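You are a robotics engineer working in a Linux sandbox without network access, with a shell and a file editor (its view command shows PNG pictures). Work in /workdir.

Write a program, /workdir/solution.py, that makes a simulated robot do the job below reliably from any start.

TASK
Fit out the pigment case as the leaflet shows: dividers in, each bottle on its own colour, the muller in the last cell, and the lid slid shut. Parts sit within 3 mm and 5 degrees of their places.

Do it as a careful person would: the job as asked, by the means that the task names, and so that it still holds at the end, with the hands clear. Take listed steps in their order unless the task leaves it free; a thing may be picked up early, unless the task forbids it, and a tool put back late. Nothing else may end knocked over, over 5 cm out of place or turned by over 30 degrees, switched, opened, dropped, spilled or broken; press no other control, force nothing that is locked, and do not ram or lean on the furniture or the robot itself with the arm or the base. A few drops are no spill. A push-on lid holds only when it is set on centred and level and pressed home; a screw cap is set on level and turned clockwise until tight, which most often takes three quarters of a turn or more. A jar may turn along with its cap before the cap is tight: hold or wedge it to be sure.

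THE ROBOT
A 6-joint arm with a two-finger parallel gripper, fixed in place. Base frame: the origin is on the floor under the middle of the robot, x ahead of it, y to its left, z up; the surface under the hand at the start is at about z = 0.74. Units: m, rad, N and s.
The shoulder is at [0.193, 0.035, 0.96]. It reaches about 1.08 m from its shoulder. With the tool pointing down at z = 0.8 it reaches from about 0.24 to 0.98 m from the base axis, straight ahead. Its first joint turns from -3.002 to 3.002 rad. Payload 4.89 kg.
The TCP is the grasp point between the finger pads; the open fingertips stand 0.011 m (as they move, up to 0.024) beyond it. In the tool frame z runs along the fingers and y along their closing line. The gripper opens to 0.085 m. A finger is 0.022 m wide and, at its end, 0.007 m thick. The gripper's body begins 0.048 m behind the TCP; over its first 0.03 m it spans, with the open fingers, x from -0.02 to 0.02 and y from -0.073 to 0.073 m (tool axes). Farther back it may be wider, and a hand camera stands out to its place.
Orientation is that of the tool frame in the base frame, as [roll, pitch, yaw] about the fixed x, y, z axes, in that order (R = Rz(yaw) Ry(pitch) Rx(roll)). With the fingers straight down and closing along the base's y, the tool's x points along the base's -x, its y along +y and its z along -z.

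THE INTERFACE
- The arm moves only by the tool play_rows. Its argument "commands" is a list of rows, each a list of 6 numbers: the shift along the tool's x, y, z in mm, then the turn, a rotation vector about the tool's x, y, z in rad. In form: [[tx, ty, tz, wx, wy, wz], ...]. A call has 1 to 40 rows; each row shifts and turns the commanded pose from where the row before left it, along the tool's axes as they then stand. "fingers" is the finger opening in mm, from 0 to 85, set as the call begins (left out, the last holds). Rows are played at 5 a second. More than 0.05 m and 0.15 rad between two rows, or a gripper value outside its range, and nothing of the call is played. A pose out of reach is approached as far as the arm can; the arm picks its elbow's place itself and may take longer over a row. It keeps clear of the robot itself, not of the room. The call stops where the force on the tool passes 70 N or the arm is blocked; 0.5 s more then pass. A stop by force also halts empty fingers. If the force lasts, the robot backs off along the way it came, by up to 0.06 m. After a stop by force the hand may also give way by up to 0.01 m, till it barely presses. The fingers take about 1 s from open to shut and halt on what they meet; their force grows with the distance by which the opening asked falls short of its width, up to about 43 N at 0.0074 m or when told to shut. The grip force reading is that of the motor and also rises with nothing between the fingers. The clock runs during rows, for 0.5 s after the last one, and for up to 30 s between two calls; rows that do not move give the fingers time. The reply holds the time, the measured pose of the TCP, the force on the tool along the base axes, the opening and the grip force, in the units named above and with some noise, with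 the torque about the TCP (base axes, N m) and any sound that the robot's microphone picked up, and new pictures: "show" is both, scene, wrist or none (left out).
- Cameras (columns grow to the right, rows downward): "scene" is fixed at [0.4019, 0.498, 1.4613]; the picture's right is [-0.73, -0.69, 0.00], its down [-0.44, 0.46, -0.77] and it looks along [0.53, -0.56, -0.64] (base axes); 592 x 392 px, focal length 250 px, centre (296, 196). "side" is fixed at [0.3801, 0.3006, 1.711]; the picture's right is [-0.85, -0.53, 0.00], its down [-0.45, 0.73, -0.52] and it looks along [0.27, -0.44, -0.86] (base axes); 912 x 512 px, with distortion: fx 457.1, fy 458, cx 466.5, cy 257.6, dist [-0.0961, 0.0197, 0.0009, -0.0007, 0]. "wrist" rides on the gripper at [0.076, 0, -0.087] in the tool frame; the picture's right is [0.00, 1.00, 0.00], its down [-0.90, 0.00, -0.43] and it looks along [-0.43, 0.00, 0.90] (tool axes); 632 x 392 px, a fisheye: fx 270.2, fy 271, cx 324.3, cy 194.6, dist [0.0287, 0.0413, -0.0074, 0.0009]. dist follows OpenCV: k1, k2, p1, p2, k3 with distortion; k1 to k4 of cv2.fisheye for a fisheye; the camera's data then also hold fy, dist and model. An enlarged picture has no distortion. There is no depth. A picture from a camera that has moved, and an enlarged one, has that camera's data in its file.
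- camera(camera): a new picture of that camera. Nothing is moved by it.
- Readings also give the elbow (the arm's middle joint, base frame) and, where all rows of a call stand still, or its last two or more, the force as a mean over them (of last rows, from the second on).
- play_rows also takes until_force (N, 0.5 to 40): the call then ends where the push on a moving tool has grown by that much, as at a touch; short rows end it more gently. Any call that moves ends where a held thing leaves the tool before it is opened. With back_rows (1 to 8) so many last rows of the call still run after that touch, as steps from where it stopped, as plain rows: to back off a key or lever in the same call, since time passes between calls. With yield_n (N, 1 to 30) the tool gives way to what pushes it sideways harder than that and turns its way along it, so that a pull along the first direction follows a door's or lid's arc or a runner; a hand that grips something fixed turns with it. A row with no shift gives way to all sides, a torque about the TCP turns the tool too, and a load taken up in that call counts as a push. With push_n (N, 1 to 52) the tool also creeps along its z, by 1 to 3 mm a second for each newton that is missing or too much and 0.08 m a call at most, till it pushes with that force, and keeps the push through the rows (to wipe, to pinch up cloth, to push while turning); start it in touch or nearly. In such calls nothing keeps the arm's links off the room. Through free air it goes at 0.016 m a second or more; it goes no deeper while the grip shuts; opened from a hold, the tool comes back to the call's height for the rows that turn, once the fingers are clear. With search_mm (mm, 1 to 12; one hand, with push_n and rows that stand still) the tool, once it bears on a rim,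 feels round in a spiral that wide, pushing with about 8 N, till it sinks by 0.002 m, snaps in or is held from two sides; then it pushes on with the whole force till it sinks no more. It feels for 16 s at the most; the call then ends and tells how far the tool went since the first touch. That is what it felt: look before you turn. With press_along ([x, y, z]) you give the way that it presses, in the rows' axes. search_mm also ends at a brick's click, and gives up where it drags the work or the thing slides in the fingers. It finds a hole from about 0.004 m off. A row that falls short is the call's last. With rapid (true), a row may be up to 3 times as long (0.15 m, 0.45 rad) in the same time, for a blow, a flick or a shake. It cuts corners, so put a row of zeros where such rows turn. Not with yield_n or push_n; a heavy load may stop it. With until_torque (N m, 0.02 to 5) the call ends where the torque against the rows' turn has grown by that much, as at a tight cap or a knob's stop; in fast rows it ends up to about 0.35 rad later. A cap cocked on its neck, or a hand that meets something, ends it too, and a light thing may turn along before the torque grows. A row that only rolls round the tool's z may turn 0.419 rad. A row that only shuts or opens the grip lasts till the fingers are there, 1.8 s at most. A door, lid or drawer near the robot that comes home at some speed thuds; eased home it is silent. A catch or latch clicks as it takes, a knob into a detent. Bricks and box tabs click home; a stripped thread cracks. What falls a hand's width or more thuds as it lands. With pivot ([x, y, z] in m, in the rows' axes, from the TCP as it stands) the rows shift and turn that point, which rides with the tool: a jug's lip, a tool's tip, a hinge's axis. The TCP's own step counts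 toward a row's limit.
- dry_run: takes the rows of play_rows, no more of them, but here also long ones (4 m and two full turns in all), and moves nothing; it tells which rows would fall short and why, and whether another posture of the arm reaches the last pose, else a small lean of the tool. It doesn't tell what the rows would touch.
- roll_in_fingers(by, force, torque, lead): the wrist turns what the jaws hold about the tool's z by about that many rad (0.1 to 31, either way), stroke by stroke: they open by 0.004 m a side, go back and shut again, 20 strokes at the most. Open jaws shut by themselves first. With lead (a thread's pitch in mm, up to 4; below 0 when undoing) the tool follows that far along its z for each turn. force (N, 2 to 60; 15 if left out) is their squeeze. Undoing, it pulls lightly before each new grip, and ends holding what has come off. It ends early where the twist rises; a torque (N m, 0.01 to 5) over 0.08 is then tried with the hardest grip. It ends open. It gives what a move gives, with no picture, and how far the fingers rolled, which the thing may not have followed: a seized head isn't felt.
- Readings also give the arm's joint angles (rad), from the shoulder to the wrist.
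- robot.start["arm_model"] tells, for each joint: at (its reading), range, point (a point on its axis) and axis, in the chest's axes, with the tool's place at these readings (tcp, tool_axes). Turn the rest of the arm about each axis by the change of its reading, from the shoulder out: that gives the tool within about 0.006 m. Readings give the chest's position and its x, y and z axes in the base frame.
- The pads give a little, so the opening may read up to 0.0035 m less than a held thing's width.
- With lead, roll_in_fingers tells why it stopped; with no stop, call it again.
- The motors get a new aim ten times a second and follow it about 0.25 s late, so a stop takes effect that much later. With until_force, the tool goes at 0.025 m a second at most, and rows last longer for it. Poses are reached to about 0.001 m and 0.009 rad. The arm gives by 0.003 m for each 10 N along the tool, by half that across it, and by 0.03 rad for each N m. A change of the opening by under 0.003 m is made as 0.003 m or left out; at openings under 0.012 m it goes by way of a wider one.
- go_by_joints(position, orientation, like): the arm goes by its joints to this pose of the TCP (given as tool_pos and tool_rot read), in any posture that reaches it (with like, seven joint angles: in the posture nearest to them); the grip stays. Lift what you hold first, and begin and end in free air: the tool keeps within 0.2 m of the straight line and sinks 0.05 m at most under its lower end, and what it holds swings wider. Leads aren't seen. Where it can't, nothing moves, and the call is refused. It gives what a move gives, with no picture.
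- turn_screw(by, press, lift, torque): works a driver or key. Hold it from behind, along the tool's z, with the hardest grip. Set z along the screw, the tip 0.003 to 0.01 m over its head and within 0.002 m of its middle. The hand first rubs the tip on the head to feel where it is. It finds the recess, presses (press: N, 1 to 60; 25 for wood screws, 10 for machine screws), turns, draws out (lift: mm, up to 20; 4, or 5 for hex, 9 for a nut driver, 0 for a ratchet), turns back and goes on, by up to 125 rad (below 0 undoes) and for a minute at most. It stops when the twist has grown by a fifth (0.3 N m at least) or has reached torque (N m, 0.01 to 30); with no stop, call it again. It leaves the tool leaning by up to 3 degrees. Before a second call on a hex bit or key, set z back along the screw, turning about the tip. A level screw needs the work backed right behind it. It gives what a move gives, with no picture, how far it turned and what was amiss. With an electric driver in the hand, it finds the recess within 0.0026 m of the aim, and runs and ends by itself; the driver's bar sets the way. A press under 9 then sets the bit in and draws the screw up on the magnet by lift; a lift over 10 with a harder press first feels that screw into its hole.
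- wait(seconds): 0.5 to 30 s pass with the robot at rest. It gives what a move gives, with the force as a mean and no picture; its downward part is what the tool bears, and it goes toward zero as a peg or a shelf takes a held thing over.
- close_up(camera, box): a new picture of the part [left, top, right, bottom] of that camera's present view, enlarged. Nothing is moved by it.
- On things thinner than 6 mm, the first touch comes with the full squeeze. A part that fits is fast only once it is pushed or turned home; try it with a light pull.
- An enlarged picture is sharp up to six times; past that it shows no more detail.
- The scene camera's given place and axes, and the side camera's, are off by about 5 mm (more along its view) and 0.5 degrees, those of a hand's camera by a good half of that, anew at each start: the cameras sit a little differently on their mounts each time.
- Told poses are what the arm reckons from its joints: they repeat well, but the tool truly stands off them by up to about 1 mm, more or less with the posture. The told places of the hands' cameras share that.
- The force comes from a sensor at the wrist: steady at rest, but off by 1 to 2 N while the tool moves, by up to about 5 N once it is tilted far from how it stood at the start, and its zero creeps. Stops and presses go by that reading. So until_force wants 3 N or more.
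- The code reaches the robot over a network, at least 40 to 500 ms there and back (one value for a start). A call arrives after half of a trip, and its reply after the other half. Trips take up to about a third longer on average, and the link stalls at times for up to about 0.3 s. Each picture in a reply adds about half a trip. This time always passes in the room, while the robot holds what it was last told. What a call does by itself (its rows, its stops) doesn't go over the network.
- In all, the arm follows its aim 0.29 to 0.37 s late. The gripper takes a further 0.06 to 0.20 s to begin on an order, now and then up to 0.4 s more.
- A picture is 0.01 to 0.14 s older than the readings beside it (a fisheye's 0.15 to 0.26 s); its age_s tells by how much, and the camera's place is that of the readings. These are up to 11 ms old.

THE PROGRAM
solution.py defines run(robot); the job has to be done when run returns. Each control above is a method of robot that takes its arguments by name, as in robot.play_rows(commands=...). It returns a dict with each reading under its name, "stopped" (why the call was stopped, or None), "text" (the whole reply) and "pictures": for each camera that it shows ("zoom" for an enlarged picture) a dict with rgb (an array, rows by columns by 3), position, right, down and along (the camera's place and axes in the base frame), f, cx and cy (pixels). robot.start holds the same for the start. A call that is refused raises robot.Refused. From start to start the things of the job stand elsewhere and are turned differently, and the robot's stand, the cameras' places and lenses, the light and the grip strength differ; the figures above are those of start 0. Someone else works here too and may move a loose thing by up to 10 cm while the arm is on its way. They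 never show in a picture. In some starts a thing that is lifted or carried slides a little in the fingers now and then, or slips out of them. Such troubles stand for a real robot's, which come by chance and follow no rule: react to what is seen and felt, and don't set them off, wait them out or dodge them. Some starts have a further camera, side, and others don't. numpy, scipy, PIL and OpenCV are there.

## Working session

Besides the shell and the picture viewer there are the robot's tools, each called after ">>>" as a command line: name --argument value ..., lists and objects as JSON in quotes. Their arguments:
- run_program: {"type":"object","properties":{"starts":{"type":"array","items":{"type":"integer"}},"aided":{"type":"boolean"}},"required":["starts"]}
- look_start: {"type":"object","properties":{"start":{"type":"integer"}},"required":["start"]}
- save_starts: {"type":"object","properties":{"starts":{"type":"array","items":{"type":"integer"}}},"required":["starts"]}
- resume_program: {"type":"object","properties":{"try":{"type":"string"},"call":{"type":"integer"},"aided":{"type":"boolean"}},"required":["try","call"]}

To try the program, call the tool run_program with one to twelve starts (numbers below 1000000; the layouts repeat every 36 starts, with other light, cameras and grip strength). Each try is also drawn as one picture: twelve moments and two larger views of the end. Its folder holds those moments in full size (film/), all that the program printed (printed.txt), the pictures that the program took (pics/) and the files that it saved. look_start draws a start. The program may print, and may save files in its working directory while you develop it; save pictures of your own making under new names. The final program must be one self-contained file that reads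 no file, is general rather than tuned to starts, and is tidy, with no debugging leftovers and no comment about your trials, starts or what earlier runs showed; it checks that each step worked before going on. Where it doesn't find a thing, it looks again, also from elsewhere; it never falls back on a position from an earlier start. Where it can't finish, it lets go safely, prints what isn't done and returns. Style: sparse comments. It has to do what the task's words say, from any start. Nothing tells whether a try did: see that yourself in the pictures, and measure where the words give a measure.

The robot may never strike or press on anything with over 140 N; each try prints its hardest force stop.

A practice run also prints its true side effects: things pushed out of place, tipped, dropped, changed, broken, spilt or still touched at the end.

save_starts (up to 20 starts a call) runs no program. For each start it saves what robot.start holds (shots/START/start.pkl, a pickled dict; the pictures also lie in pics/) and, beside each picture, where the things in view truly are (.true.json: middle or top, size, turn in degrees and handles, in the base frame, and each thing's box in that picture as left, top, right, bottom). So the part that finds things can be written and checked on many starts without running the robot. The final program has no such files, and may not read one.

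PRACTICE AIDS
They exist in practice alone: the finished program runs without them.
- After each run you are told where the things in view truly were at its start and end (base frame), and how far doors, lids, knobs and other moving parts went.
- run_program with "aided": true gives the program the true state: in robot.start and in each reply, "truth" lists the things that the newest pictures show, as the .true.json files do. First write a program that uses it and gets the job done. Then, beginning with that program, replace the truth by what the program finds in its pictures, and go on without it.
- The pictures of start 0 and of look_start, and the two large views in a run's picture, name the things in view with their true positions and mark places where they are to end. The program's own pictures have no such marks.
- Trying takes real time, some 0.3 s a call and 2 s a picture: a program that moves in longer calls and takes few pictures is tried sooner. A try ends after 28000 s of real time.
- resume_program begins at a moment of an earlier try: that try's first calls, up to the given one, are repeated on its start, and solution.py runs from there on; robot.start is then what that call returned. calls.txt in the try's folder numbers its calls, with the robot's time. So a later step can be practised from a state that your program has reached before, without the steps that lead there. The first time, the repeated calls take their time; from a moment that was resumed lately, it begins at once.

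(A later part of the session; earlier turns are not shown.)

>>> run_program --starts '[0,2,4,5,9,19,27,29]' --aided true

```text
start 0: the program ran to its end; ended at 71 s after 34 calls; force stops 0; side effects: none; picture: runs/010_start0/film.png
truly, at the start (base frame, m): long divider middle [0.604, -0.22, 0.772], turned -90.0 degrees; short divider middle [0.829, -0.565, 0.772], turned -90.0 degrees; short divider middle [0.779, -0.565, 0.772], turned -90.0 degrees; short divider middle [0.729, -0.565, 0.772], turned -90.0 degrees; ultramarine bottle middle [0.537, 0.031, 0.771], turned 8.0 degrees; malachite bottle middle [0.881, 0.035, 0.771], turned -120.0 degrees; yellow ochre bottle middle [0.666, 0.146, 0.778], turned -141.0 degrees; cinnabar bottle middle [0.787, 0.042, 0.778], turned -86.0 degrees; vine black bottle middle [0.921, 0.118, 0.76], turned -101.0 degrees; chalk white bottle middle [0.566, 0.208, 0.76], turned 170.0 degrees; violet earth bottle middle [0.613, 0.046, 0.778], turned 155.0 degrees; stone muller middle [0.637, -0.044, 0.778], turned 69.0 degrees; sliding lid middle [0.629, -0.51, 0.773], turned -90.0 degrees
truly, at the end (base frame, m): long divider middle [0.604, -0.22, 0.772], turned -90.0 degrees; short divider middle [0.829, -0.565, 0.772], turned -90.0 degrees; short divider middle [0.779, -0.565, 0.772], turned -90.0 degrees; short divider middle [0.729, -0.565, 0.772], turned -90.0 degrees; ultramarine bottle middle [0.537, 0.031, 0.771], turned 8.0 degrees; malachite bottle middle [0.881, 0.035, 0.771], turned -120.0 degrees; yellow ochre bottle middle [0.666, 0.146, 0.778], turned -141.0 degrees; cinnabar bottle middle [0.787, 0.042, 0.778], turned -86.0 degrees; vine black bottle middle [0.921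, 0.118, 0.76], turned -101.0 degrees; chalk white bottle middle [0.566, 0.208, 0.76], turned 170.0 degrees; violet earth bottle middle [0.613, 0.046, 0.778], turned 155.0 degrees; stone muller middle [0.637, -0.044, 0.778], turned 69.0 degrees; sliding lid middle [0.629, -0.51, 0.773], turned -90.0 degrees; pigment case middle [0.749, -0.22, 0.79], turned -90.0 degrees; pigment case work board middle [0.709, -0.25, 0.752], turned -90.0 degrees; pigment case leaflet middle [0.969, -0.25, 0.873], turned -90.0 degrees

start 2: the program ran to its end; ended at 70 s after 36 calls; force stops 0; side effects: none; picture: runs/010_start2/film.png
truly, at the start (base frame, m): long divider middle [0.704, -0.27, 0.772], turned -90.0 degrees; short divider middle [0.929, -0.615, 0.772], turned -90.0 degrees; short divider middle [0.879, -0.615, 0.772], turned -90.0 degrees; short divider middle [0.829, -0.615, 0.772], turned -90.0 degrees; ultramarine bottle middle [0.636, -0.313, 0.771], turned 102.0 degrees; malachite bottle middle [0.733, -0.094, 0.778], turned -77.0 degrees; yellow ochre bottle middle [0.608, -0.14, 0.761], turned 87.0 degrees; cinnabar bottle middle [0.642, 0.117, 0.771], turned 73.0 degrees; vine black bottle middle [0.924, 0.093, 0.778], turned 152.0 degrees; chalk white bottle middle [0.766, 0.092, 0.778], turned 110.0 degrees; violet earth bottle middle [0.954, -0.024, 0.778], turned 104.0 degrees; stone muller middle [0.845, 0.051, 0.778], turned 111.0 degrees; sliding lid middle [0.729, -0.56, 0.773], turned -90.0 degrees; pigment case middle [0.849, -0.27, 0.79], turned -90.0 degrees
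truly, at the end (base frame, m): long divider middle [0.704, -0.27, 0.772], turned -90.0 degrees; short divider middle [0.929, -0.615, 0.772], turned -90.0 degrees; short divider middle [0.879, -0.615, 0.772], turned -90.0 degrees; short divider middle [0.829, -0.615, 0.772], turned -90.0 degrees; ultramarine bottle middle [0.636, -0.313, 0.771], turned 102.0 degrees; malachite bottle middle [0.733, -0.094, 0.778], turned -77.0 degrees; yellow ochre bottle middle [0.608, -0.14, 0.761], turned 87.0 degrees; cinnabar bottle middle [0.642, 0.117, 0.771], turned 73.0 degrees; vine black bottle middle [0.924, 0.093, 0.778], turned 152.0 degrees; chalk white bottle middle [0.766, 0.092, 0.778], turned 110.0 degrees; violet earth bottle middle [0.954, -0.024, 0.778], turned 104.0 degrees; stone muller middle [0.845, 0.051, 0.778], turned 111.0 degrees; sliding lid middle [0.729, -0.56, 0.773], turned -90.0 degrees; pigment case middle [0.849, -0.27, 0.79], turned -90.0 degrees; pigment case work board middle [0.809, -0.3, 0.752], turned -90.0 degrees; pigment case leaflet middle [1.069, -0.3, 0.873], turned -90.0 degrees

start 4: the program ran to its end; ended at 71 s after 32 calls; force stops 0; side effects: none; picture: runs/010_start4/film.png
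truly, at the start (base frame, m): long divider middle [0.554, -0.17, 0.772], turned -90.0 degrees; short divider middle [0.779, -0.515, 0.772], turned -90.0 degrees; short divider middle [0.729, -0.515, 0.772], turned -90.0 degrees; short divider middle [0.679, -0.515, 0.772], turned -90.0 degrees; ultramarine bottle middle [0.604, 0.012, 0.778], turned -159.0 degrees; malachite bottle middle [0.644, 0.143, 0.778], turned 177.0 degrees; yellow ochre bottle middle [0.538, -0.024, 0.778], turned -4.0 degrees; cinnabar bottle middle [0.488, -0.233, 0.771], turned -135.0 degrees; vine black bottle middle [0.512, 0.103, 0.778], turned -35.0 degrees; chalk white bottle middle [0.794, 0.194, 0.778], turned 152.0 degrees; violet earth bottle middle [0.759, 0.085, 0.778], turned -90.0 degrees; stone muller middle [0.449, 0.195, 0.757], turned -58.0 degrees; sliding lid middle [0.579, -0.46, 0.773], turned -90.0 degrees
truly, at the end (base frame, m): long divider middle [0.554, -0.17, 0.772], turned -90.0 degrees; short divider middle [0.779, -0.515, 0.772], turned -90.0 degrees; short divider middle [0.729, -0.515, 0.772], turned -90.0 degrees; short divider middle [0.679, -0.515, 0.772], turned -90.0 degrees; ultramarine bottle middle [0.604, 0.012, 0.778], turned -159.0 degrees; malachite bottle middle [0.644, 0.143, 0.778], turned 177.0 degrees; yellow ochre bottle middle [0.538, -0.024, 0.778], turned -4.0 degrees; cinnabar bottle middle [0.488, -0.233, 0.771], turned -135.0 degrees; vine black bottle middle [0.512, 0.103, 0.778], turned -35.0 degrees; chalk white bottle middle [0.794, 0.194, 0.778], turned 152.0 degrees; violet earth bottle middle [0.759, 0.085, 0.778], turned -90.0 degrees; stone muller middle [0.449, 0.195, 0.757], turned -58.0 degrees; sliding lid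 middle [0.579, -0.46, 0.773], turned -90.0 degrees

start 5: the program ran to its end; ended at 78 s after 36 calls; force stops 0; side effects: none; picture: runs/010_start5/film.png
truly, at the start (base frame, m): long divider middle [0.654, -0.22, 0.772], turned -90.0 degrees; short divider middle [0.879, -0.565, 0.772], turned -90.0 degrees; short divider middle [0.829, -0.565, 0.772], turned -90.0 degrees; short divider middle [0.779, -0.565, 0.772], turned -90.0 degrees; ultramarine bottle middle [0.557, 0.02, 0.761], turned -88.0 degrees; malachite bottle middle [0.869, 0.211, 0.76], turned -7.0 degrees; yellow ochre bottle middle [0.793, 0.103, 0.778], turned 131.0 degrees; cinnabar bottle middle [0.555, -0.128, 0.76], turned 103.0 degrees; vine black bottle middle [0.774, -0.043, 0.778], turned -134.0 degrees; chalk white bottle middle [0.553, -0.046, 0.76], turned 123.0 degrees; violet earth bottle middle [0.908, 0.037, 0.778], turned -150.0 degrees; stone muller middle [0.611, 0.137, 0.778], turned -45.0 degrees; sliding lid middle [0.679, -0.51, 0.773], turned -90.0 degrees; pigment case work board middle [0.759, -0.25, 0.752], turned -90.0 degrees
truly, at the end (base frame, m): long divider middle [0.654, -0.22, 0.772], turned -90.0 degrees; short divider middle [0.879, -0.565, 0.772], turned -90.0 degrees; short divider middle [0.829, -0.565, 0.772], turned -90.0 degrees; short divider middle [0.779, -0.565, 0.772], turned -90.0 degrees; ultramarine bottle middle [0.557, 0.02, 0.761], turned -88.0 degrees; malachite bottle middle [0.869, 0.211, 0.76], turned -7.0 degrees; yellow ochre bottle middle [0.793, 0.103, 0.778], turned 131.0 degrees; cinnabar bottle middle [0.555, -0.128, 0.76], turned 103.0 degrees; vine black bottle middle [0.774, -0.043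, 0.778], turned -134.0 degrees; chalk white bottle middle [0.553, -0.046, 0.76], turned 123.0 degrees; violet earth bottle middle [0.908, 0.037, 0.778], turned -150.0 degrees; stone muller middle [0.611, 0.137, 0.778], turned -45.0 degrees; sliding lid middle [0.679, -0.51, 0.773], turned -90.0 degrees; pigment case middle [0.799, -0.22, 0.79], turned -90.0 degrees

start 9: the program ran to its end; ended at 70 s after 36 calls; force stops 0; side effects: none; picture: runs/010_start9/film.png
truly, at the start (base frame, m): long divider middle [0.413, -0.512, 0.772], turned -135.0 degrees; short divider middle [0.328, -0.915, 0.772], turned -135.0 degrees; short divider middle [0.293, -0.88, 0.772], turned -135.0 degrees; short divider middle [0.257, -0.844, 0.772], turned -135.0 degrees; ultramarine bottle middle [0.695, -0.368, 0.778], turned 103.0 degrees; malachite bottle middle [0.508, -0.264, 0.76], turned -117.0 degrees; yellow ochre bottle middle [0.604, -0.229, 0.772], turned 19.0 degrees; cinnabar bottle middle [0.651, -0.507, 0.778], turned 48.0 degrees; vine black bottle middle [0.641, -0.423, 0.778], turned -177.0 degrees; chalk white bottle middle [0.547, -0.394, 0.778], turned -8.0 degrees; violet earth bottle middle [0.784, -0.534, 0.771], turned -129.0 degrees; stone muller middle [0.786, -0.334, 0.772], turned 12.0 degrees; sliding lid middle [0.226, -0.735, 0.773], turned -135.0 degrees; pigment case work board middle [0.466, -0.607, 0.752], turned -135.0 degrees; pigment case middle [0.515, -0.614, 0.79], turned -135.0 degrees
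truly, at the end (base frame, m): long divider middle [0.413, -0.512, 0.772], turned -135.0 degrees; short divider middle [0.328, -0.915, 0.772], turned -135.0 degrees; short divider middle [0.293, -0.88, 0.772], turned -135.0 degrees; short divider middle [0.257, -0.844, 0.772], turned -135.0 degrees; ultramarine bottle middle [0.695, -0.368, 0.778], turned 103.0 degrees; malachite bottle middle [0.508, -0.264, 0.76], turned -117.0 degrees; yellow ochre bottle middle [0.604, -0.229, 0.772], turned 19.0 degrees; cinnabar bottle middle [0.651, -0.507, 0.778], turned 48.0 degrees; vine black bottle middle [0.641, -0.423, 0.778], turned -177.0 degrees; chalk white bottle middle [0.547, -0.394, 0.778], turned -8.0 degrees; violet earth bottle middle [0.784, -0.534, 0.771], turned -129.0 degrees; stone muller middle [0.786, -0.334, 0.772], turned 12.0 degrees; sliding lid middle [0.226, -0.735, 0.773], turned -135.0 degrees; pigment case middle [0.515, -0.614, 0.79], turned -135.0 degrees

start 19: the program ran to its end; ended at 80 s after 36 calls; force stops 0; side effects: none; picture: runs/010_start19/film.png
truly, at the start (base frame, m): long divider middle [0.554, -0.22, 0.772], turned -90.0 degrees; short divider middle [0.779, -0.565, 0.772], turned -90.0 degrees; short divider middle [0.729, -0.565, 0.772], turned -90.0 degrees; short divider middle [0.679, -0.565, 0.772], turned -90.0 degrees; ultramarine bottle middle [0.452, -0.147, 0.76], turned 78.0 degrees; malachite bottle middle [0.58, 0.043, 0.778], turned -132.0 degrees; yellow ochre bottle middle [0.738, 0.088, 0.778], turned 116.0 degrees; cinnabar bottle middle [0.463, -0.012, 0.761], turned 88.0 degrees; vine black bottle middle [0.775, 0.171, 0.772], turned 25.0 degrees; chalk white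 bottle middle [0.675, -0.055, 0.778], turned -54.0 degrees; violet earth bottle middle [0.614, 0.204, 0.761], turned 174.0 degrees; stone muller middle [0.779, -0.022, 0.778], turned -106.0 degrees; sliding lid middle [0.579, -0.51, 0.773], turned -90.0 degrees; pigment case middle [0.699, -0.22, 0.79], turned -90.0 degrees; pigment case work board middle [0.659, -0.25, 0.752], turned -90.0 degrees
truly, at the end (base frame, m): long divider middle [0.554, -0.22, 0.772], turned -90.0 degrees; short divider middle [0.779, -0.565, 0.772], turned -90.0 degrees; short divider middle [0.729, -0.565, 0.772], turned -90.0 degrees; short divider middle [0.679, -0.565, 0.772], turned -90.0 degrees; ultramarine bottle middle [0.452, -0.147, 0.76], turned 78.0 degrees; malachite bottle middle [0.58, 0.043, 0.778], turned -132.0 degrees; yellow ochre bottle middle [0.738, 0.088, 0.778], turned 116.0 degrees; cinnabar bottle middle [0.463, -0.012, 0.761], turned 88.0 degrees; vine black bottle middle [0.775, 0.171, 0.772], turned 25.0 degrees; chalk white bottle middle [0.675, -0.055, 0.778], turned -54.0 degrees; violet earth bottle middle [0.614, 0.204, 0.761], turned 174.0 degrees; stone muller middle [0.779, -0.022, 0.778], turned -106.0 degrees; sliding lid middle [0.579, -0.51, 0.773], turned -90.0 degrees; pigment case leaflet middle [0.919, -0.25, 0.873], turned -90.0 degrees; pigment case middle [0.699, -0.22, 0.79], turned -90.0 degrees; pigment case work board middle [0.659, -0.25, 0.752], turned -90.0 degrees

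start 27: the program ran to its end; ended at 68 s after 32 calls; force stops 0; side effects: none; picture: runs/010_start27/film.png
truly, at the start (base frame, m): long divider middle [0.441, 0.342, 0.772], turned -45.0 degrees; short divider middle [0.844, 0.257, 0.772], turned -45.0 degrees; short divider middle [0.809, 0.222, 0.772], turned -45.0 degrees; short divider middle [0.774, 0.187, 0.772], turned -45.0 degrees; ultramarine bottle middle [0.21, 0.48, 0.771], turned -62.0 degrees; malachite bottle middle [0.297, 0.709, 0.778], turned -142.0 degrees; yellow ochre bottle middle [0.332, 0.614, 0.778], turned -30.0 degrees; cinnabar bottle middle [0.234, 0.613, 0.778], turned -151.0 degrees; vine black bottle middle [0.304, 0.795, 0.761], turned -138.0 degrees; chalk white bottle middle [0.257, 0.384, 0.76], turned 137.0 degrees; violet earth bottle middle [0.438, 0.682, 0.778], turned -132.0 degrees; stone muller middle [0.342, 0.502, 0.778], turned -117.0 degrees; sliding lid middle [0.664, 0.155, 0.773], turned -45.0 degrees; pigment case work board middle [0.537, 0.395, 0.752], turned -45.0 degrees; pigment case middle [0.544, 0.445, 0.79], turned -45.0 degrees
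truly, at the end (base frame, m): long divider middle [0.441, 0.342, 0.772], turned -45.0 degrees; short divider middle [0.844, 0.257, 0.772], turned -45.0 degrees; short divider middle [0.809, 0.222, 0.772], turned -45.0 degrees; short divider middle [0.774, 0.187, 0.772], turned -45.0 degrees; ultramarine bottle middle [0.21, 0.48, 0.771], turned -62.0 degrees; malachite bottle middle [0.297, 0.709, 0.778], turned -142.0 degrees; yellow ochre bottle middle [0.332, 0.614, 0.778], turned -30.0 degrees; cinnabar bottle middle [0.234, 0.613, 0.778], turned -151.0 degrees; vine black bottle middle [0.304, 0.795, 0.761], turned -138.0 degrees; chalk white bottle middle [0.257, 0.384, 0.76], turned 137.0 degrees; violet earth bottle middle [0.438, 0.682, 0.778], turned -132.0 degrees; stone muller middle [0.342, 0.502, 0.778], turned -117.0 degrees; sliding lid middle [0.664, 0.155, 0.773], turned -45.0 degrees; pigment case middle [0.544, 0.445, 0.79], turned -45.0 degrees; pigment case work board middle [0.537, 0.395, 0.752], turned -45.0 degrees; pigment case leaflet middle [0.72, 0.579, 0.873], turned -45.0 degrees

start 29: the program ran to its end; ended at 78 s after 34 calls; force stops 0; side effects: none; picture: runs/010_start29/film.png
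truly, at the start (base frame, m): long divider middle [0.754, -0.07, 0.772], turned -90.0 degrees; short divider middle [0.979, -0.415, 0.772], turned -90.0 degrees; short divider middle [0.929, -0.415, 0.772], turned -90.0 degrees; short divider middle [0.879, -0.415, 0.772], turned -90.0 degrees; ultramarine bottle middle [0.849, 0.205, 0.778], turned 60.0 degrees; malachite bottle middle [0.959, 0.11, 0.778], turned -90.0 degrees; yellow ochre bottle middle [0.869, 0.321, 0.771], turned 65.0 degrees; cinnabar bottle middle [0.655, -0.149, 0.761], turned -99.0 degrees; vine black bottle middle [0.952, 0.288, 0.778], turned 38.0 degrees; chalk white bottle middle [0.78, 0.287, 0.778], turned 151.0 degrees; violet earth bottle middle [0.95, 0.199, 0.778], turned 4.0 degrees; stone muller middle [0.688, 0.197, 0.772], turned 74.0 degrees; sliding lid middle [0.779, -0.36, 0.773], turned -90.0 degrees
truly, at the end (base frame, m): long divider middle [0.754, -0.07, 0.772], turned -90.0 degrees; short divider middle [0.979, -0.415, 0.772], turned -90.0 degrees; short divider middle [0.929, -0.415, 0.772], turned -90.0 degrees; short divider middle [0.879, -0.415, 0.772], turned -90.0 degrees; ultramarine bottle middle [0.849, 0.205, 0.778], turned 60.0 degrees; malachite bottle middle [0.959, 0.11, 0.778], turned -90.0 degrees; yellow ochre bottle middle [0.869, 0.321, 0.771], turned 65.0 degrees; cinnabar bottle middle [0.655, -0.149, 0.761], turned -99.0 degrees; vine black bottle middle [0.952, 0.288, 0.778], turned 38.0 degrees; chalk white bottle middle [0.78, 0.287, 0.778], turned 151.0 degrees; violet earth bottle middle [0.95, 0.199, 0.778], turned 4.0 degrees; stone muller middle [0.688, 0.197, 0.772], turned 74.0 degrees; sliding lid middle [0.779, -0.36,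 0.773], turned -90.0 degrees; pigment case middle [0.899, -0.07, 0.79], turned -90.0 degrees; pigment case work board middle [0.859, -0.1, 0.752], turned -90.0 degrees
```

```bash
cd /workdir && ls . src dev runs && wc -l src/*.py && cat src/a_geom.py src/b_view.py
```

```text
.:
dev
pics
runs
shots
solution.py
src
start0
tab.py

dev:
base.py
cal0.py
cal1.py
cal2.npy
cal2.py
cal4.npy
cal8.npy
e1.py
e2.py
hooks.py
kin.py
mont.py
t1.py
t2.py
t3.py

runs:
002_start1
004_start2
005_start2
006_start2
007_start2
008_start4
008_start8
009_start4
010_start0
010_start19
010_start2
010_start27
010_start29
010_start4
010_start5
010_start9

src:
a_geom.py
b_view.py
c_turned.py
d_arm.py
e_bench.py
  137 src/a_geom.py
  211 src/b_view.py
   34 src/c_turned.py
  136 src/d_arm.py
  114 src/e_bench.py
  632 total
"""Fits out the pigment case: dividers, bottles, muller, lid.

Poses are 4 x 4 matrices in the base frame. The case's own frame has its origin in the middle of
its floor, x toward the lid's mouth, y toward the leaflet and z up.
"""
import itertools

import cv2
import numpy as np
from scipy.optimize import least_squares
from scipy.spatial.transform import Rotation

MM = 0.001
DEG = np.pi / 180
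X, Y, Z = np.eye(3)

TABLE_HEIGHT = 0.74

# The kit, in the case's frame.
TABLE, BOARD, SILL, RIM = -0.020, -0.008, 0.0565, 0.068
INNER, OUTER = np.array([0.1035, 0.0505]), np.array([0.1145, 0.0615])
PITCH, DOT = 0.053, 0.017
CELLS = {name: np.array([(i % 4 - 1.5) * PITCH, (0.5 - i // 4) * PITCH, 0]) for i, name in enumerate(
    ["ultramarine", "malachite", "yellow ochre", "cinnabar",
     "vine black", "chalk white", "violet earth", "muller"])}
PAINT = {"ultramarine": (40, 55, 135), "malachite": (55, 120, 95), "yellow ochre": (175, 145, 65),
         "cinnabar": (155, 55, 55), "vine black": (55, 57, 60), "chalk white": (175, 178, 180),
         "violet earth": (105, 70, 130)}
FLOOR_PAINT, RIM_PAINT = (160, 145, 115), (95, 80, 75)


class Trouble(Exception):
    """A step did not work."""


def shift(x=0.0, y=0.0, z=0.0):
    pose = np.eye(4)
    pose[:3, 3] = x, y, z
    return pose


def turn(vector):
    pose = np.eye(4)
    pose[:3, :3] = cv2.Rodrigues(np.asarray(vector, float))[0]
    return pose


def nudge(six):
    return shift(*six[:3]) @ turn(six[3:])


def rotvec(pose):
    return Rotation.from_matrix(pose[:3, :3]).as_rotvec()


def six_of(pose):
    return np.r_[pose[:3, 3], rotvec(pose)]


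def inv(pose):
    out = np.eye(4)
    out[:3, :3] = pose[:3, :3].T
    out[:3, 3] = -pose[:3, :3].T @ pose[:3, 3]
    return out


def apply(pose, points):
    return np.asarray(points) @ pose[:3, :3].T + pose[:3, 3]


def placed(pose, position):
    out = pose.copy()
    out[:3, 3] = position
    return out


def leant(pose, rotation):
    """The pose turned about its own origin, by a rotation in the base's axes."""
    return placed(rotation @ pose, pose[:3, 3])


def norm(v):
    return np.linalg.norm(v, axis=-1)


def unit(v):
    return v / (norm(v)[..., None] + 1e-12)


def wrap(angle):
    return (angle + np.pi) % (2 * np.pi) - np.pi


def swing(a, b):
    """The shortest turn that takes the direction a to b."""
    axis = np.cross(a, b)
    return turn(unit(axis) * np.arctan2(norm(axis), a @ b))


def down(yaw):
    """The tool pointing straight down, with its camera on the side given by yaw."""
    return turn(Z * yaw) @ np.diag([1.0, -1, -1, 1])


def box(x, y, z, pose=np.eye(4)):
    """A box from its spans: the pose of its middle and its half sizes."""
    spans = np.array([x, y, z], float)
    return pose @ shift(*spans.mean(1)), np.abs(spans[:, 1] - spans[:, 0]) / 2


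def corners(block):
    return apply(block[0], np.array(list(itertools.product((-1, 1), repeat=3))) * block[1])


def distance(block, points):
    out = np.abs(apply(inv(block[0]), points)) - block[1]
    return norm(np.maximum(out, 0)) + np.minimum(out.max(-1), 0)


def fingertip(gap):
    """How far the fingertips stand beyond the TCP."""
    return np.sqrt(0.057 ** 2 - (gap / 2 - 0.006) ** 2) - 0.033


def hand_boxes(gap):
    """Fingers, links and body in the tool's frame; the camera comes last."""
    t, h = fingertip(gap), gap / 2
    half = [(0.011, (h, h + 0.0072), (t - 0.038, t)),
            (0.0075, (h + 0.007, h + 0.0138), (t - 0.04, t - 0.006)),
            (0.0138, (h, h + 0.015), (t - 0.06, t - 0.038)),
            (0.0138, (h + 0.013, h + 0.034), (t - 0.06, t - 0.045)),
            (0.02, (h, h / 2 + 0.05), (-0.055, t - 0.056))]
    boxes = [box((-x, x), np.multiply(y, side), z) for x, y, z in half for side in (-1, 1)]
    return boxes + [box((-0.02, 0.02), (-0.073, 0.073), (-0.1, -0.048)),
                    box((-0.038, 0.038), (-0.038, 0.038), (-0.2, -0.078)),
                    box((-0.055, -0.03), (-0.025, 0.025), (-0.11, -0.056)),
                    box((0.06, 0.1), (-0.018, 0.018), (-0.118, -0.08))]


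class View:
    """A picture of the hand's camera, with the place it was taken from."""

    def __init__(self, picture, tool, gap, mount, lean):
        self.rgb = picture["rgb"].astype(np.float32)
        self.tone = np.log(cv2.GaussianBlur(self.rgb, (0, 0), 1.0) + 20)
        self.focal = np.array([picture["f"], picture.get("fy", picture["f"])])
        self.centre = np.array([picture["cx"], picture["cy"]]) - 0.5
        self.fisheye = picture["dist"] if picture.get("model") == "fisheye" else None
        axes = np.array([picture["right"], picture["down"], picture["along"]]).T
        self.told = shift(*picture["position"]) @ turn(Rotation.from_matrix(axes).as_rotvec())
        self.pose = leant(self.told, lean) @ mount
        self.tool = tool
        self.free = np.ones(self.rgb.shape[:2], np.uint8)
        for block in hand_boxes(gap)[:11]:
            self.hide(apply(tool, corners((block[0], block[1] + 0.7 * MM))))

    @property
    def eye(self):
        return self.pose[:3, 3]

    def project(self, points):
        q = apply(inv(self.pose), points)
        if self.fisheye is None:
            return self.centre + self.focal * q[..., :2] / np.maximum(q[..., 2:], MM)
        angle = np.arctan2(norm(q[..., :2]), q[..., 2])
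        bent = angle * np.polyval([*self.fisheye[::-1], 1], angle ** 2)
        return self.centre + self.focal * unit(q[..., :2]) * bent[..., None]

    def hide(self, points):
        hull = cv2.convexHull(np.clip(self.project(points), -3e4, 3e4).round().astype(np.int32))
        cv2.fillConvexPoly(self.free, hull, 0)

    def shows(self, pixels):
        return sample(self.free, pixels, cv2.INTER_NEAREST, cv2.BORDER_CONSTANT) > 0

    def plan_view(self, frame, xs, ys):
        """The picture laid out on the plane z = 0 of a frame, and where that is seen."""
        gx, gy = np.meshgrid(xs, ys)
        pixels = self.project(apply(frame, np.dstack([gx, gy, 0 * gx])))
        return sample(cv2.GaussianBlur(self.rgb, (0, 0), 0.8), pixels), self.shows(pixels)

    def edges(self, points, tangents, reach):
        """For points on a model's edges: the normal of the sight plane through each, how far off
        the picture's edge lies along that normal, and how strong it is (NaN where hidden)."""
        normals = unit(np.cross(points - self.eye, tangents))
        pixel = np.median(norm(points - self.eye)) / self.focal[0]
        step = max(pixel / 2, reach / 40)
        count = int(reach / step) + 4
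        offsets = np.arange(-count, count + 1) * step
        line = points[:, None] + normals[:, None] * offsets[:, None]
        pixels = self.project(line)
        along = unit(self.project(points + tangents * MM) - pixels[:, count])[:, None]
        tone = np.mean([sample(self.tone, pixels + along * k) for k in (-2.5, 0, 2.5)], 0)
        slope = norm(tone[:, 4:] - tone[:, :-4])
        peak = np.zeros_like(slope, bool)
        peak[:, 1:-1] = (slope[:, 1:-1] >= slope[:, :-2]) & (slope[:, 1:-1] > slope[:, 2:])
        worth = peak * slope / (slope + 0.12) * np.exp(-0.5 * (offsets[2:-2] / (1.2 * reach)) ** 2)
        rows, best = np.arange(len(points)), np.clip(worth.argmax(1), 1, slope.shape[1] - 2)
        before, top, after = (slope[rows, best + k] for k in (-1, 0, 1))
        fine = np.clip(0.5 * (after - before) / (2 * top - before - after + 1e-9), -0.5, 0.5)
        seen = self.shows(pixels[:, [0, count, -1]]).all(1)
        return normals, offsets[best + 2] + fine * step, np.where(seen, top * peak[rows, best], np.nan)


def sample(image, pixels, how=cv2.INTER_LINEAR, border=cv2.BORDER_REPLICATE):
    flat = pixels.reshape(-1, pixels.shape[-2], 2).astype(np.float32)
    return cv2.remap(image, flat, None, how, borderMode=border).reshape(pixels.shape[:-1] + image.shape[2:])


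def fit(outline, pose, views, spread, reaches):
    """Draws a model onto the edges in the views.

    outline(eye) gives points and tangents of the edges seen from eye, in the model's frame, and
    spread how far the pose may be off (m, rad). Returns the pose and the share of edges found.
    """
    prior, stiffness, share = pose, np.diag(1 / np.square(spread)), 0.0
    for reach in reaches:
        rows, misses, strengths = [], [], []
        for view in views:
            points, tangents = outline(apply(inv(pose), view.eye))
            if len(points):
                normals, miss, strength = view.edges(apply(pose, points), tangents @ pose[:3, :3].T, reach * MM)
                normals, seen = normals @ pose[:3, :3], ~np.isnan(strength)
                rows += list(np.hstack([normals, np.cross(points, normals)])[seen])
                misses += list(miss[seen])
                strengths += list(strength[seen])
        if len(rows) < 12:
            return pose, 0.0
        rows, misses = np.array(rows), np.array(misses)
        trust = np.clip((np.array(strengths) - 0.02) / 0.04, 0, 1)
        step, off = np.zeros(6), six_of(inv(prior) @ pose)
        for scale in np.array([1, 0.5, 0.3, 0.2, 0.2, 0.2]) * reach * MM:
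            weight = trust / (1 + ((misses - rows @ step) / scale) ** 2) ** 2 / (2 * scale) ** 2
            step = np.linalg.solve((rows.T * weight) @ rows + stiffness, (rows.T * weight) @ misses - stiffness @ off)
        pose = pose @ nudge(step)
        share = float(np.mean(trust * (np.abs(misses - rows @ step) < 0.6 * MM)))
    return pose, share


def line(a, b, step=3 * MM):
    a, b = np.array(a, float), np.array(b, float)
    count = max(2, int(norm(b - a) / step))
    along = (np.arange(count)[:, None] + 0.5) / count
    return a + (b - a) * along, np.tile(unit(b - a), (count, 1))


def circle(centre, radius, count):
    angle = np.arange(count) * 2 * np.pi / count
    cos, sin = np.cos(angle), np.sin(angle)
    return centre + radius * np.c_[cos, sin, 0 * cos], np.c_[-sin, cos, 0 * cos]


def rectangle(x, y, z, step=3 * MM):
    ring = [(x[0], y[0], z), (x[1], y[0], z), (x[1], y[1], z), (x[0], y[1], z)]
    return joined([line(ring[i - 1], ring[i], step) for i in range(4)])


def joined(parts):
    return tuple(np.concatenate(column) for column in zip(*parts))


def seen_in_case(points, eye):
    at_rim = points + (eye - points) * ((RIM - points[:, 2]) / (eye[2] - points[:, 2]))[:, None]
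    return (np.abs(at_rim[:, :2]) < INNER - 3 * MM).all(1)


def rim_outline(eye):
    parts = []
    for (x, y), end in ((OUTER, OUTER[0]), (INNER, INNER[0])):
        parts += [line((-x, -y, RIM), (end, -y, RIM)), line((-x, y, RIM), (end, y, RIM)),
                  line((-x, -y, RIM), (-x, y, RIM))]
    return joined(parts)


def case_outline(eye):
    points, tangents = joined([circle(CELLS[name], DOT, 40) for name in PAINT])
    seen = seen_in_case(points, eye)
    return joined([(points[seen], tangents[seen]), rim_outline(eye)])


def case_likeness(view, pose):
    """How well the colours in a view agree with an empty case at this pose."""
    points, colours = [], []
    for name, cell in CELLS.items():
        points += [*circle(cell, 0.009, 6)[0], cell * X, cell - X * np.sign(cell[0]) * PITCH / 2]
        colours += [PAINT.get(name, FLOOR_PAINT)] * 6 + [FLOOR_PAINT] * 2
    seen = seen_in_case(np.array(points), apply(inv(pose), view.eye))
    x, y = (INNER + OUTER) / 2
    rim = rectangle((-x, x), (-y, y), RIM - 3 * MM, 0.025)[0]
    pixels = view.project(apply(pose, np.r_[np.array(points)[seen], rim]))
    shown = view.shows(pixels)
    if shown[:seen.sum()].sum() < 20:
        return 0.0
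    want = np.log(np.r_[np.array(colours)[seen], [RIM_PAINT] * len(rim)][shown] + 20.0)
    got = sample(view.tone, pixels)[shown]
    want, got = (a - 0.6 * a.mean(1, keepdims=True) for a in (want, got))
    return float(unit((want - want.mean(0)).ravel()) @ unit((got - got.mean(0)).ravel()))


def chroma(rgb):
    tone = np.log(np.asarray(rgb, np.float32) + 8)
    return tone - tone.mean(-1, keepdims=True)


def spot_case(view, height):
    """The case's rough pose from its coloured dots, or None."""
    xs, ys = (view.eye[i] + np.arange(-0.6, 0.6, 0.003) for i in (0, 1))
    flat, seen = view.plan_view(shift(z=height), xs, ys)
    tint = chroma(flat) - chroma(np.median(flat[seen], 0))
    spots = []
    for name in ("ultramarine", "malachite", "yellow ochre", "cinnabar", "violet earth"):
        want = chroma(PAINT[name])
        mask = seen & (unit(tint) @ unit(want) > 0.88) & (tint @ want > 0.55 * want @ want)
        _, _, stats, middles = cv2.connectedComponentsWithStats(mask.astype(np.uint8))
        spots += [(name, np.r_[np.array([xs[0], ys[0]]) + middle * 0.003, height])
                  for middle, area in zip(middles, stats[:, 4]) if 30 < area < 200]
    best, score = None, 0.7
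    for (name_a, a), (name_b, b) in itertools.combinations(spots, 2):
        apart = CELLS[name_b] - CELLS[name_a]
        if name_a != name_b and abs(norm(b - a) - norm(apart)) < 0.012:
            yaw = np.arctan2(*(b - a)[1::-1]) - np.arctan2(*apart[1::-1])
            pose = shift(*(a + b) / 2) @ turn(Z * yaw) @ shift(*-(CELLS[name_a] + apart / 2))
            likeness = case_likeness(view, pose)
            if likeness > score:
                best, score = pose, likeness
    return best


def calibrate(views, case):
    """From views of the empty case: the camera's true seat, the hand's lean and the case's pose."""
    sightings = []
    for view in views:
        pose, share = fit(case_outline, case, [view], [0.01] * 3 + [0.02] * 3, (9, 5, 2.5, 1.2, 1.2))
        if share > 0.6:
            sightings.append((view.tool, inv(view.tool) @ view.told, inv(view.pose) @ pose))
    if len(sightings) < len(views) - 1:
        raise Trouble("the case is not seen clearly")

    def unpack(x):
        return nudge(x[:6]), turn([*x[10:], 0]), case @ nudge(np.r_[x[6:9], 0, 0, x[9]])

    def errors(x):
        mount, lean, pose = unpack(x)
        each = [six_of(inv(pose) @ leant(tool, lean) @ camera @ mount @ seen) / [0.3, 0.3, 0.4, 2, 2, 1]
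                for tool, camera, seen in sightings]
        return np.r_[np.ravel(each), x[:6] / [3, 3, 4, 6, 6, 6], x[8] / 4, x[10:] / 5] / MM

    return unpack(least_squares(errors, np.zeros(12), loss="soft_l1", f_scale=2, x_scale=MM).x)
```

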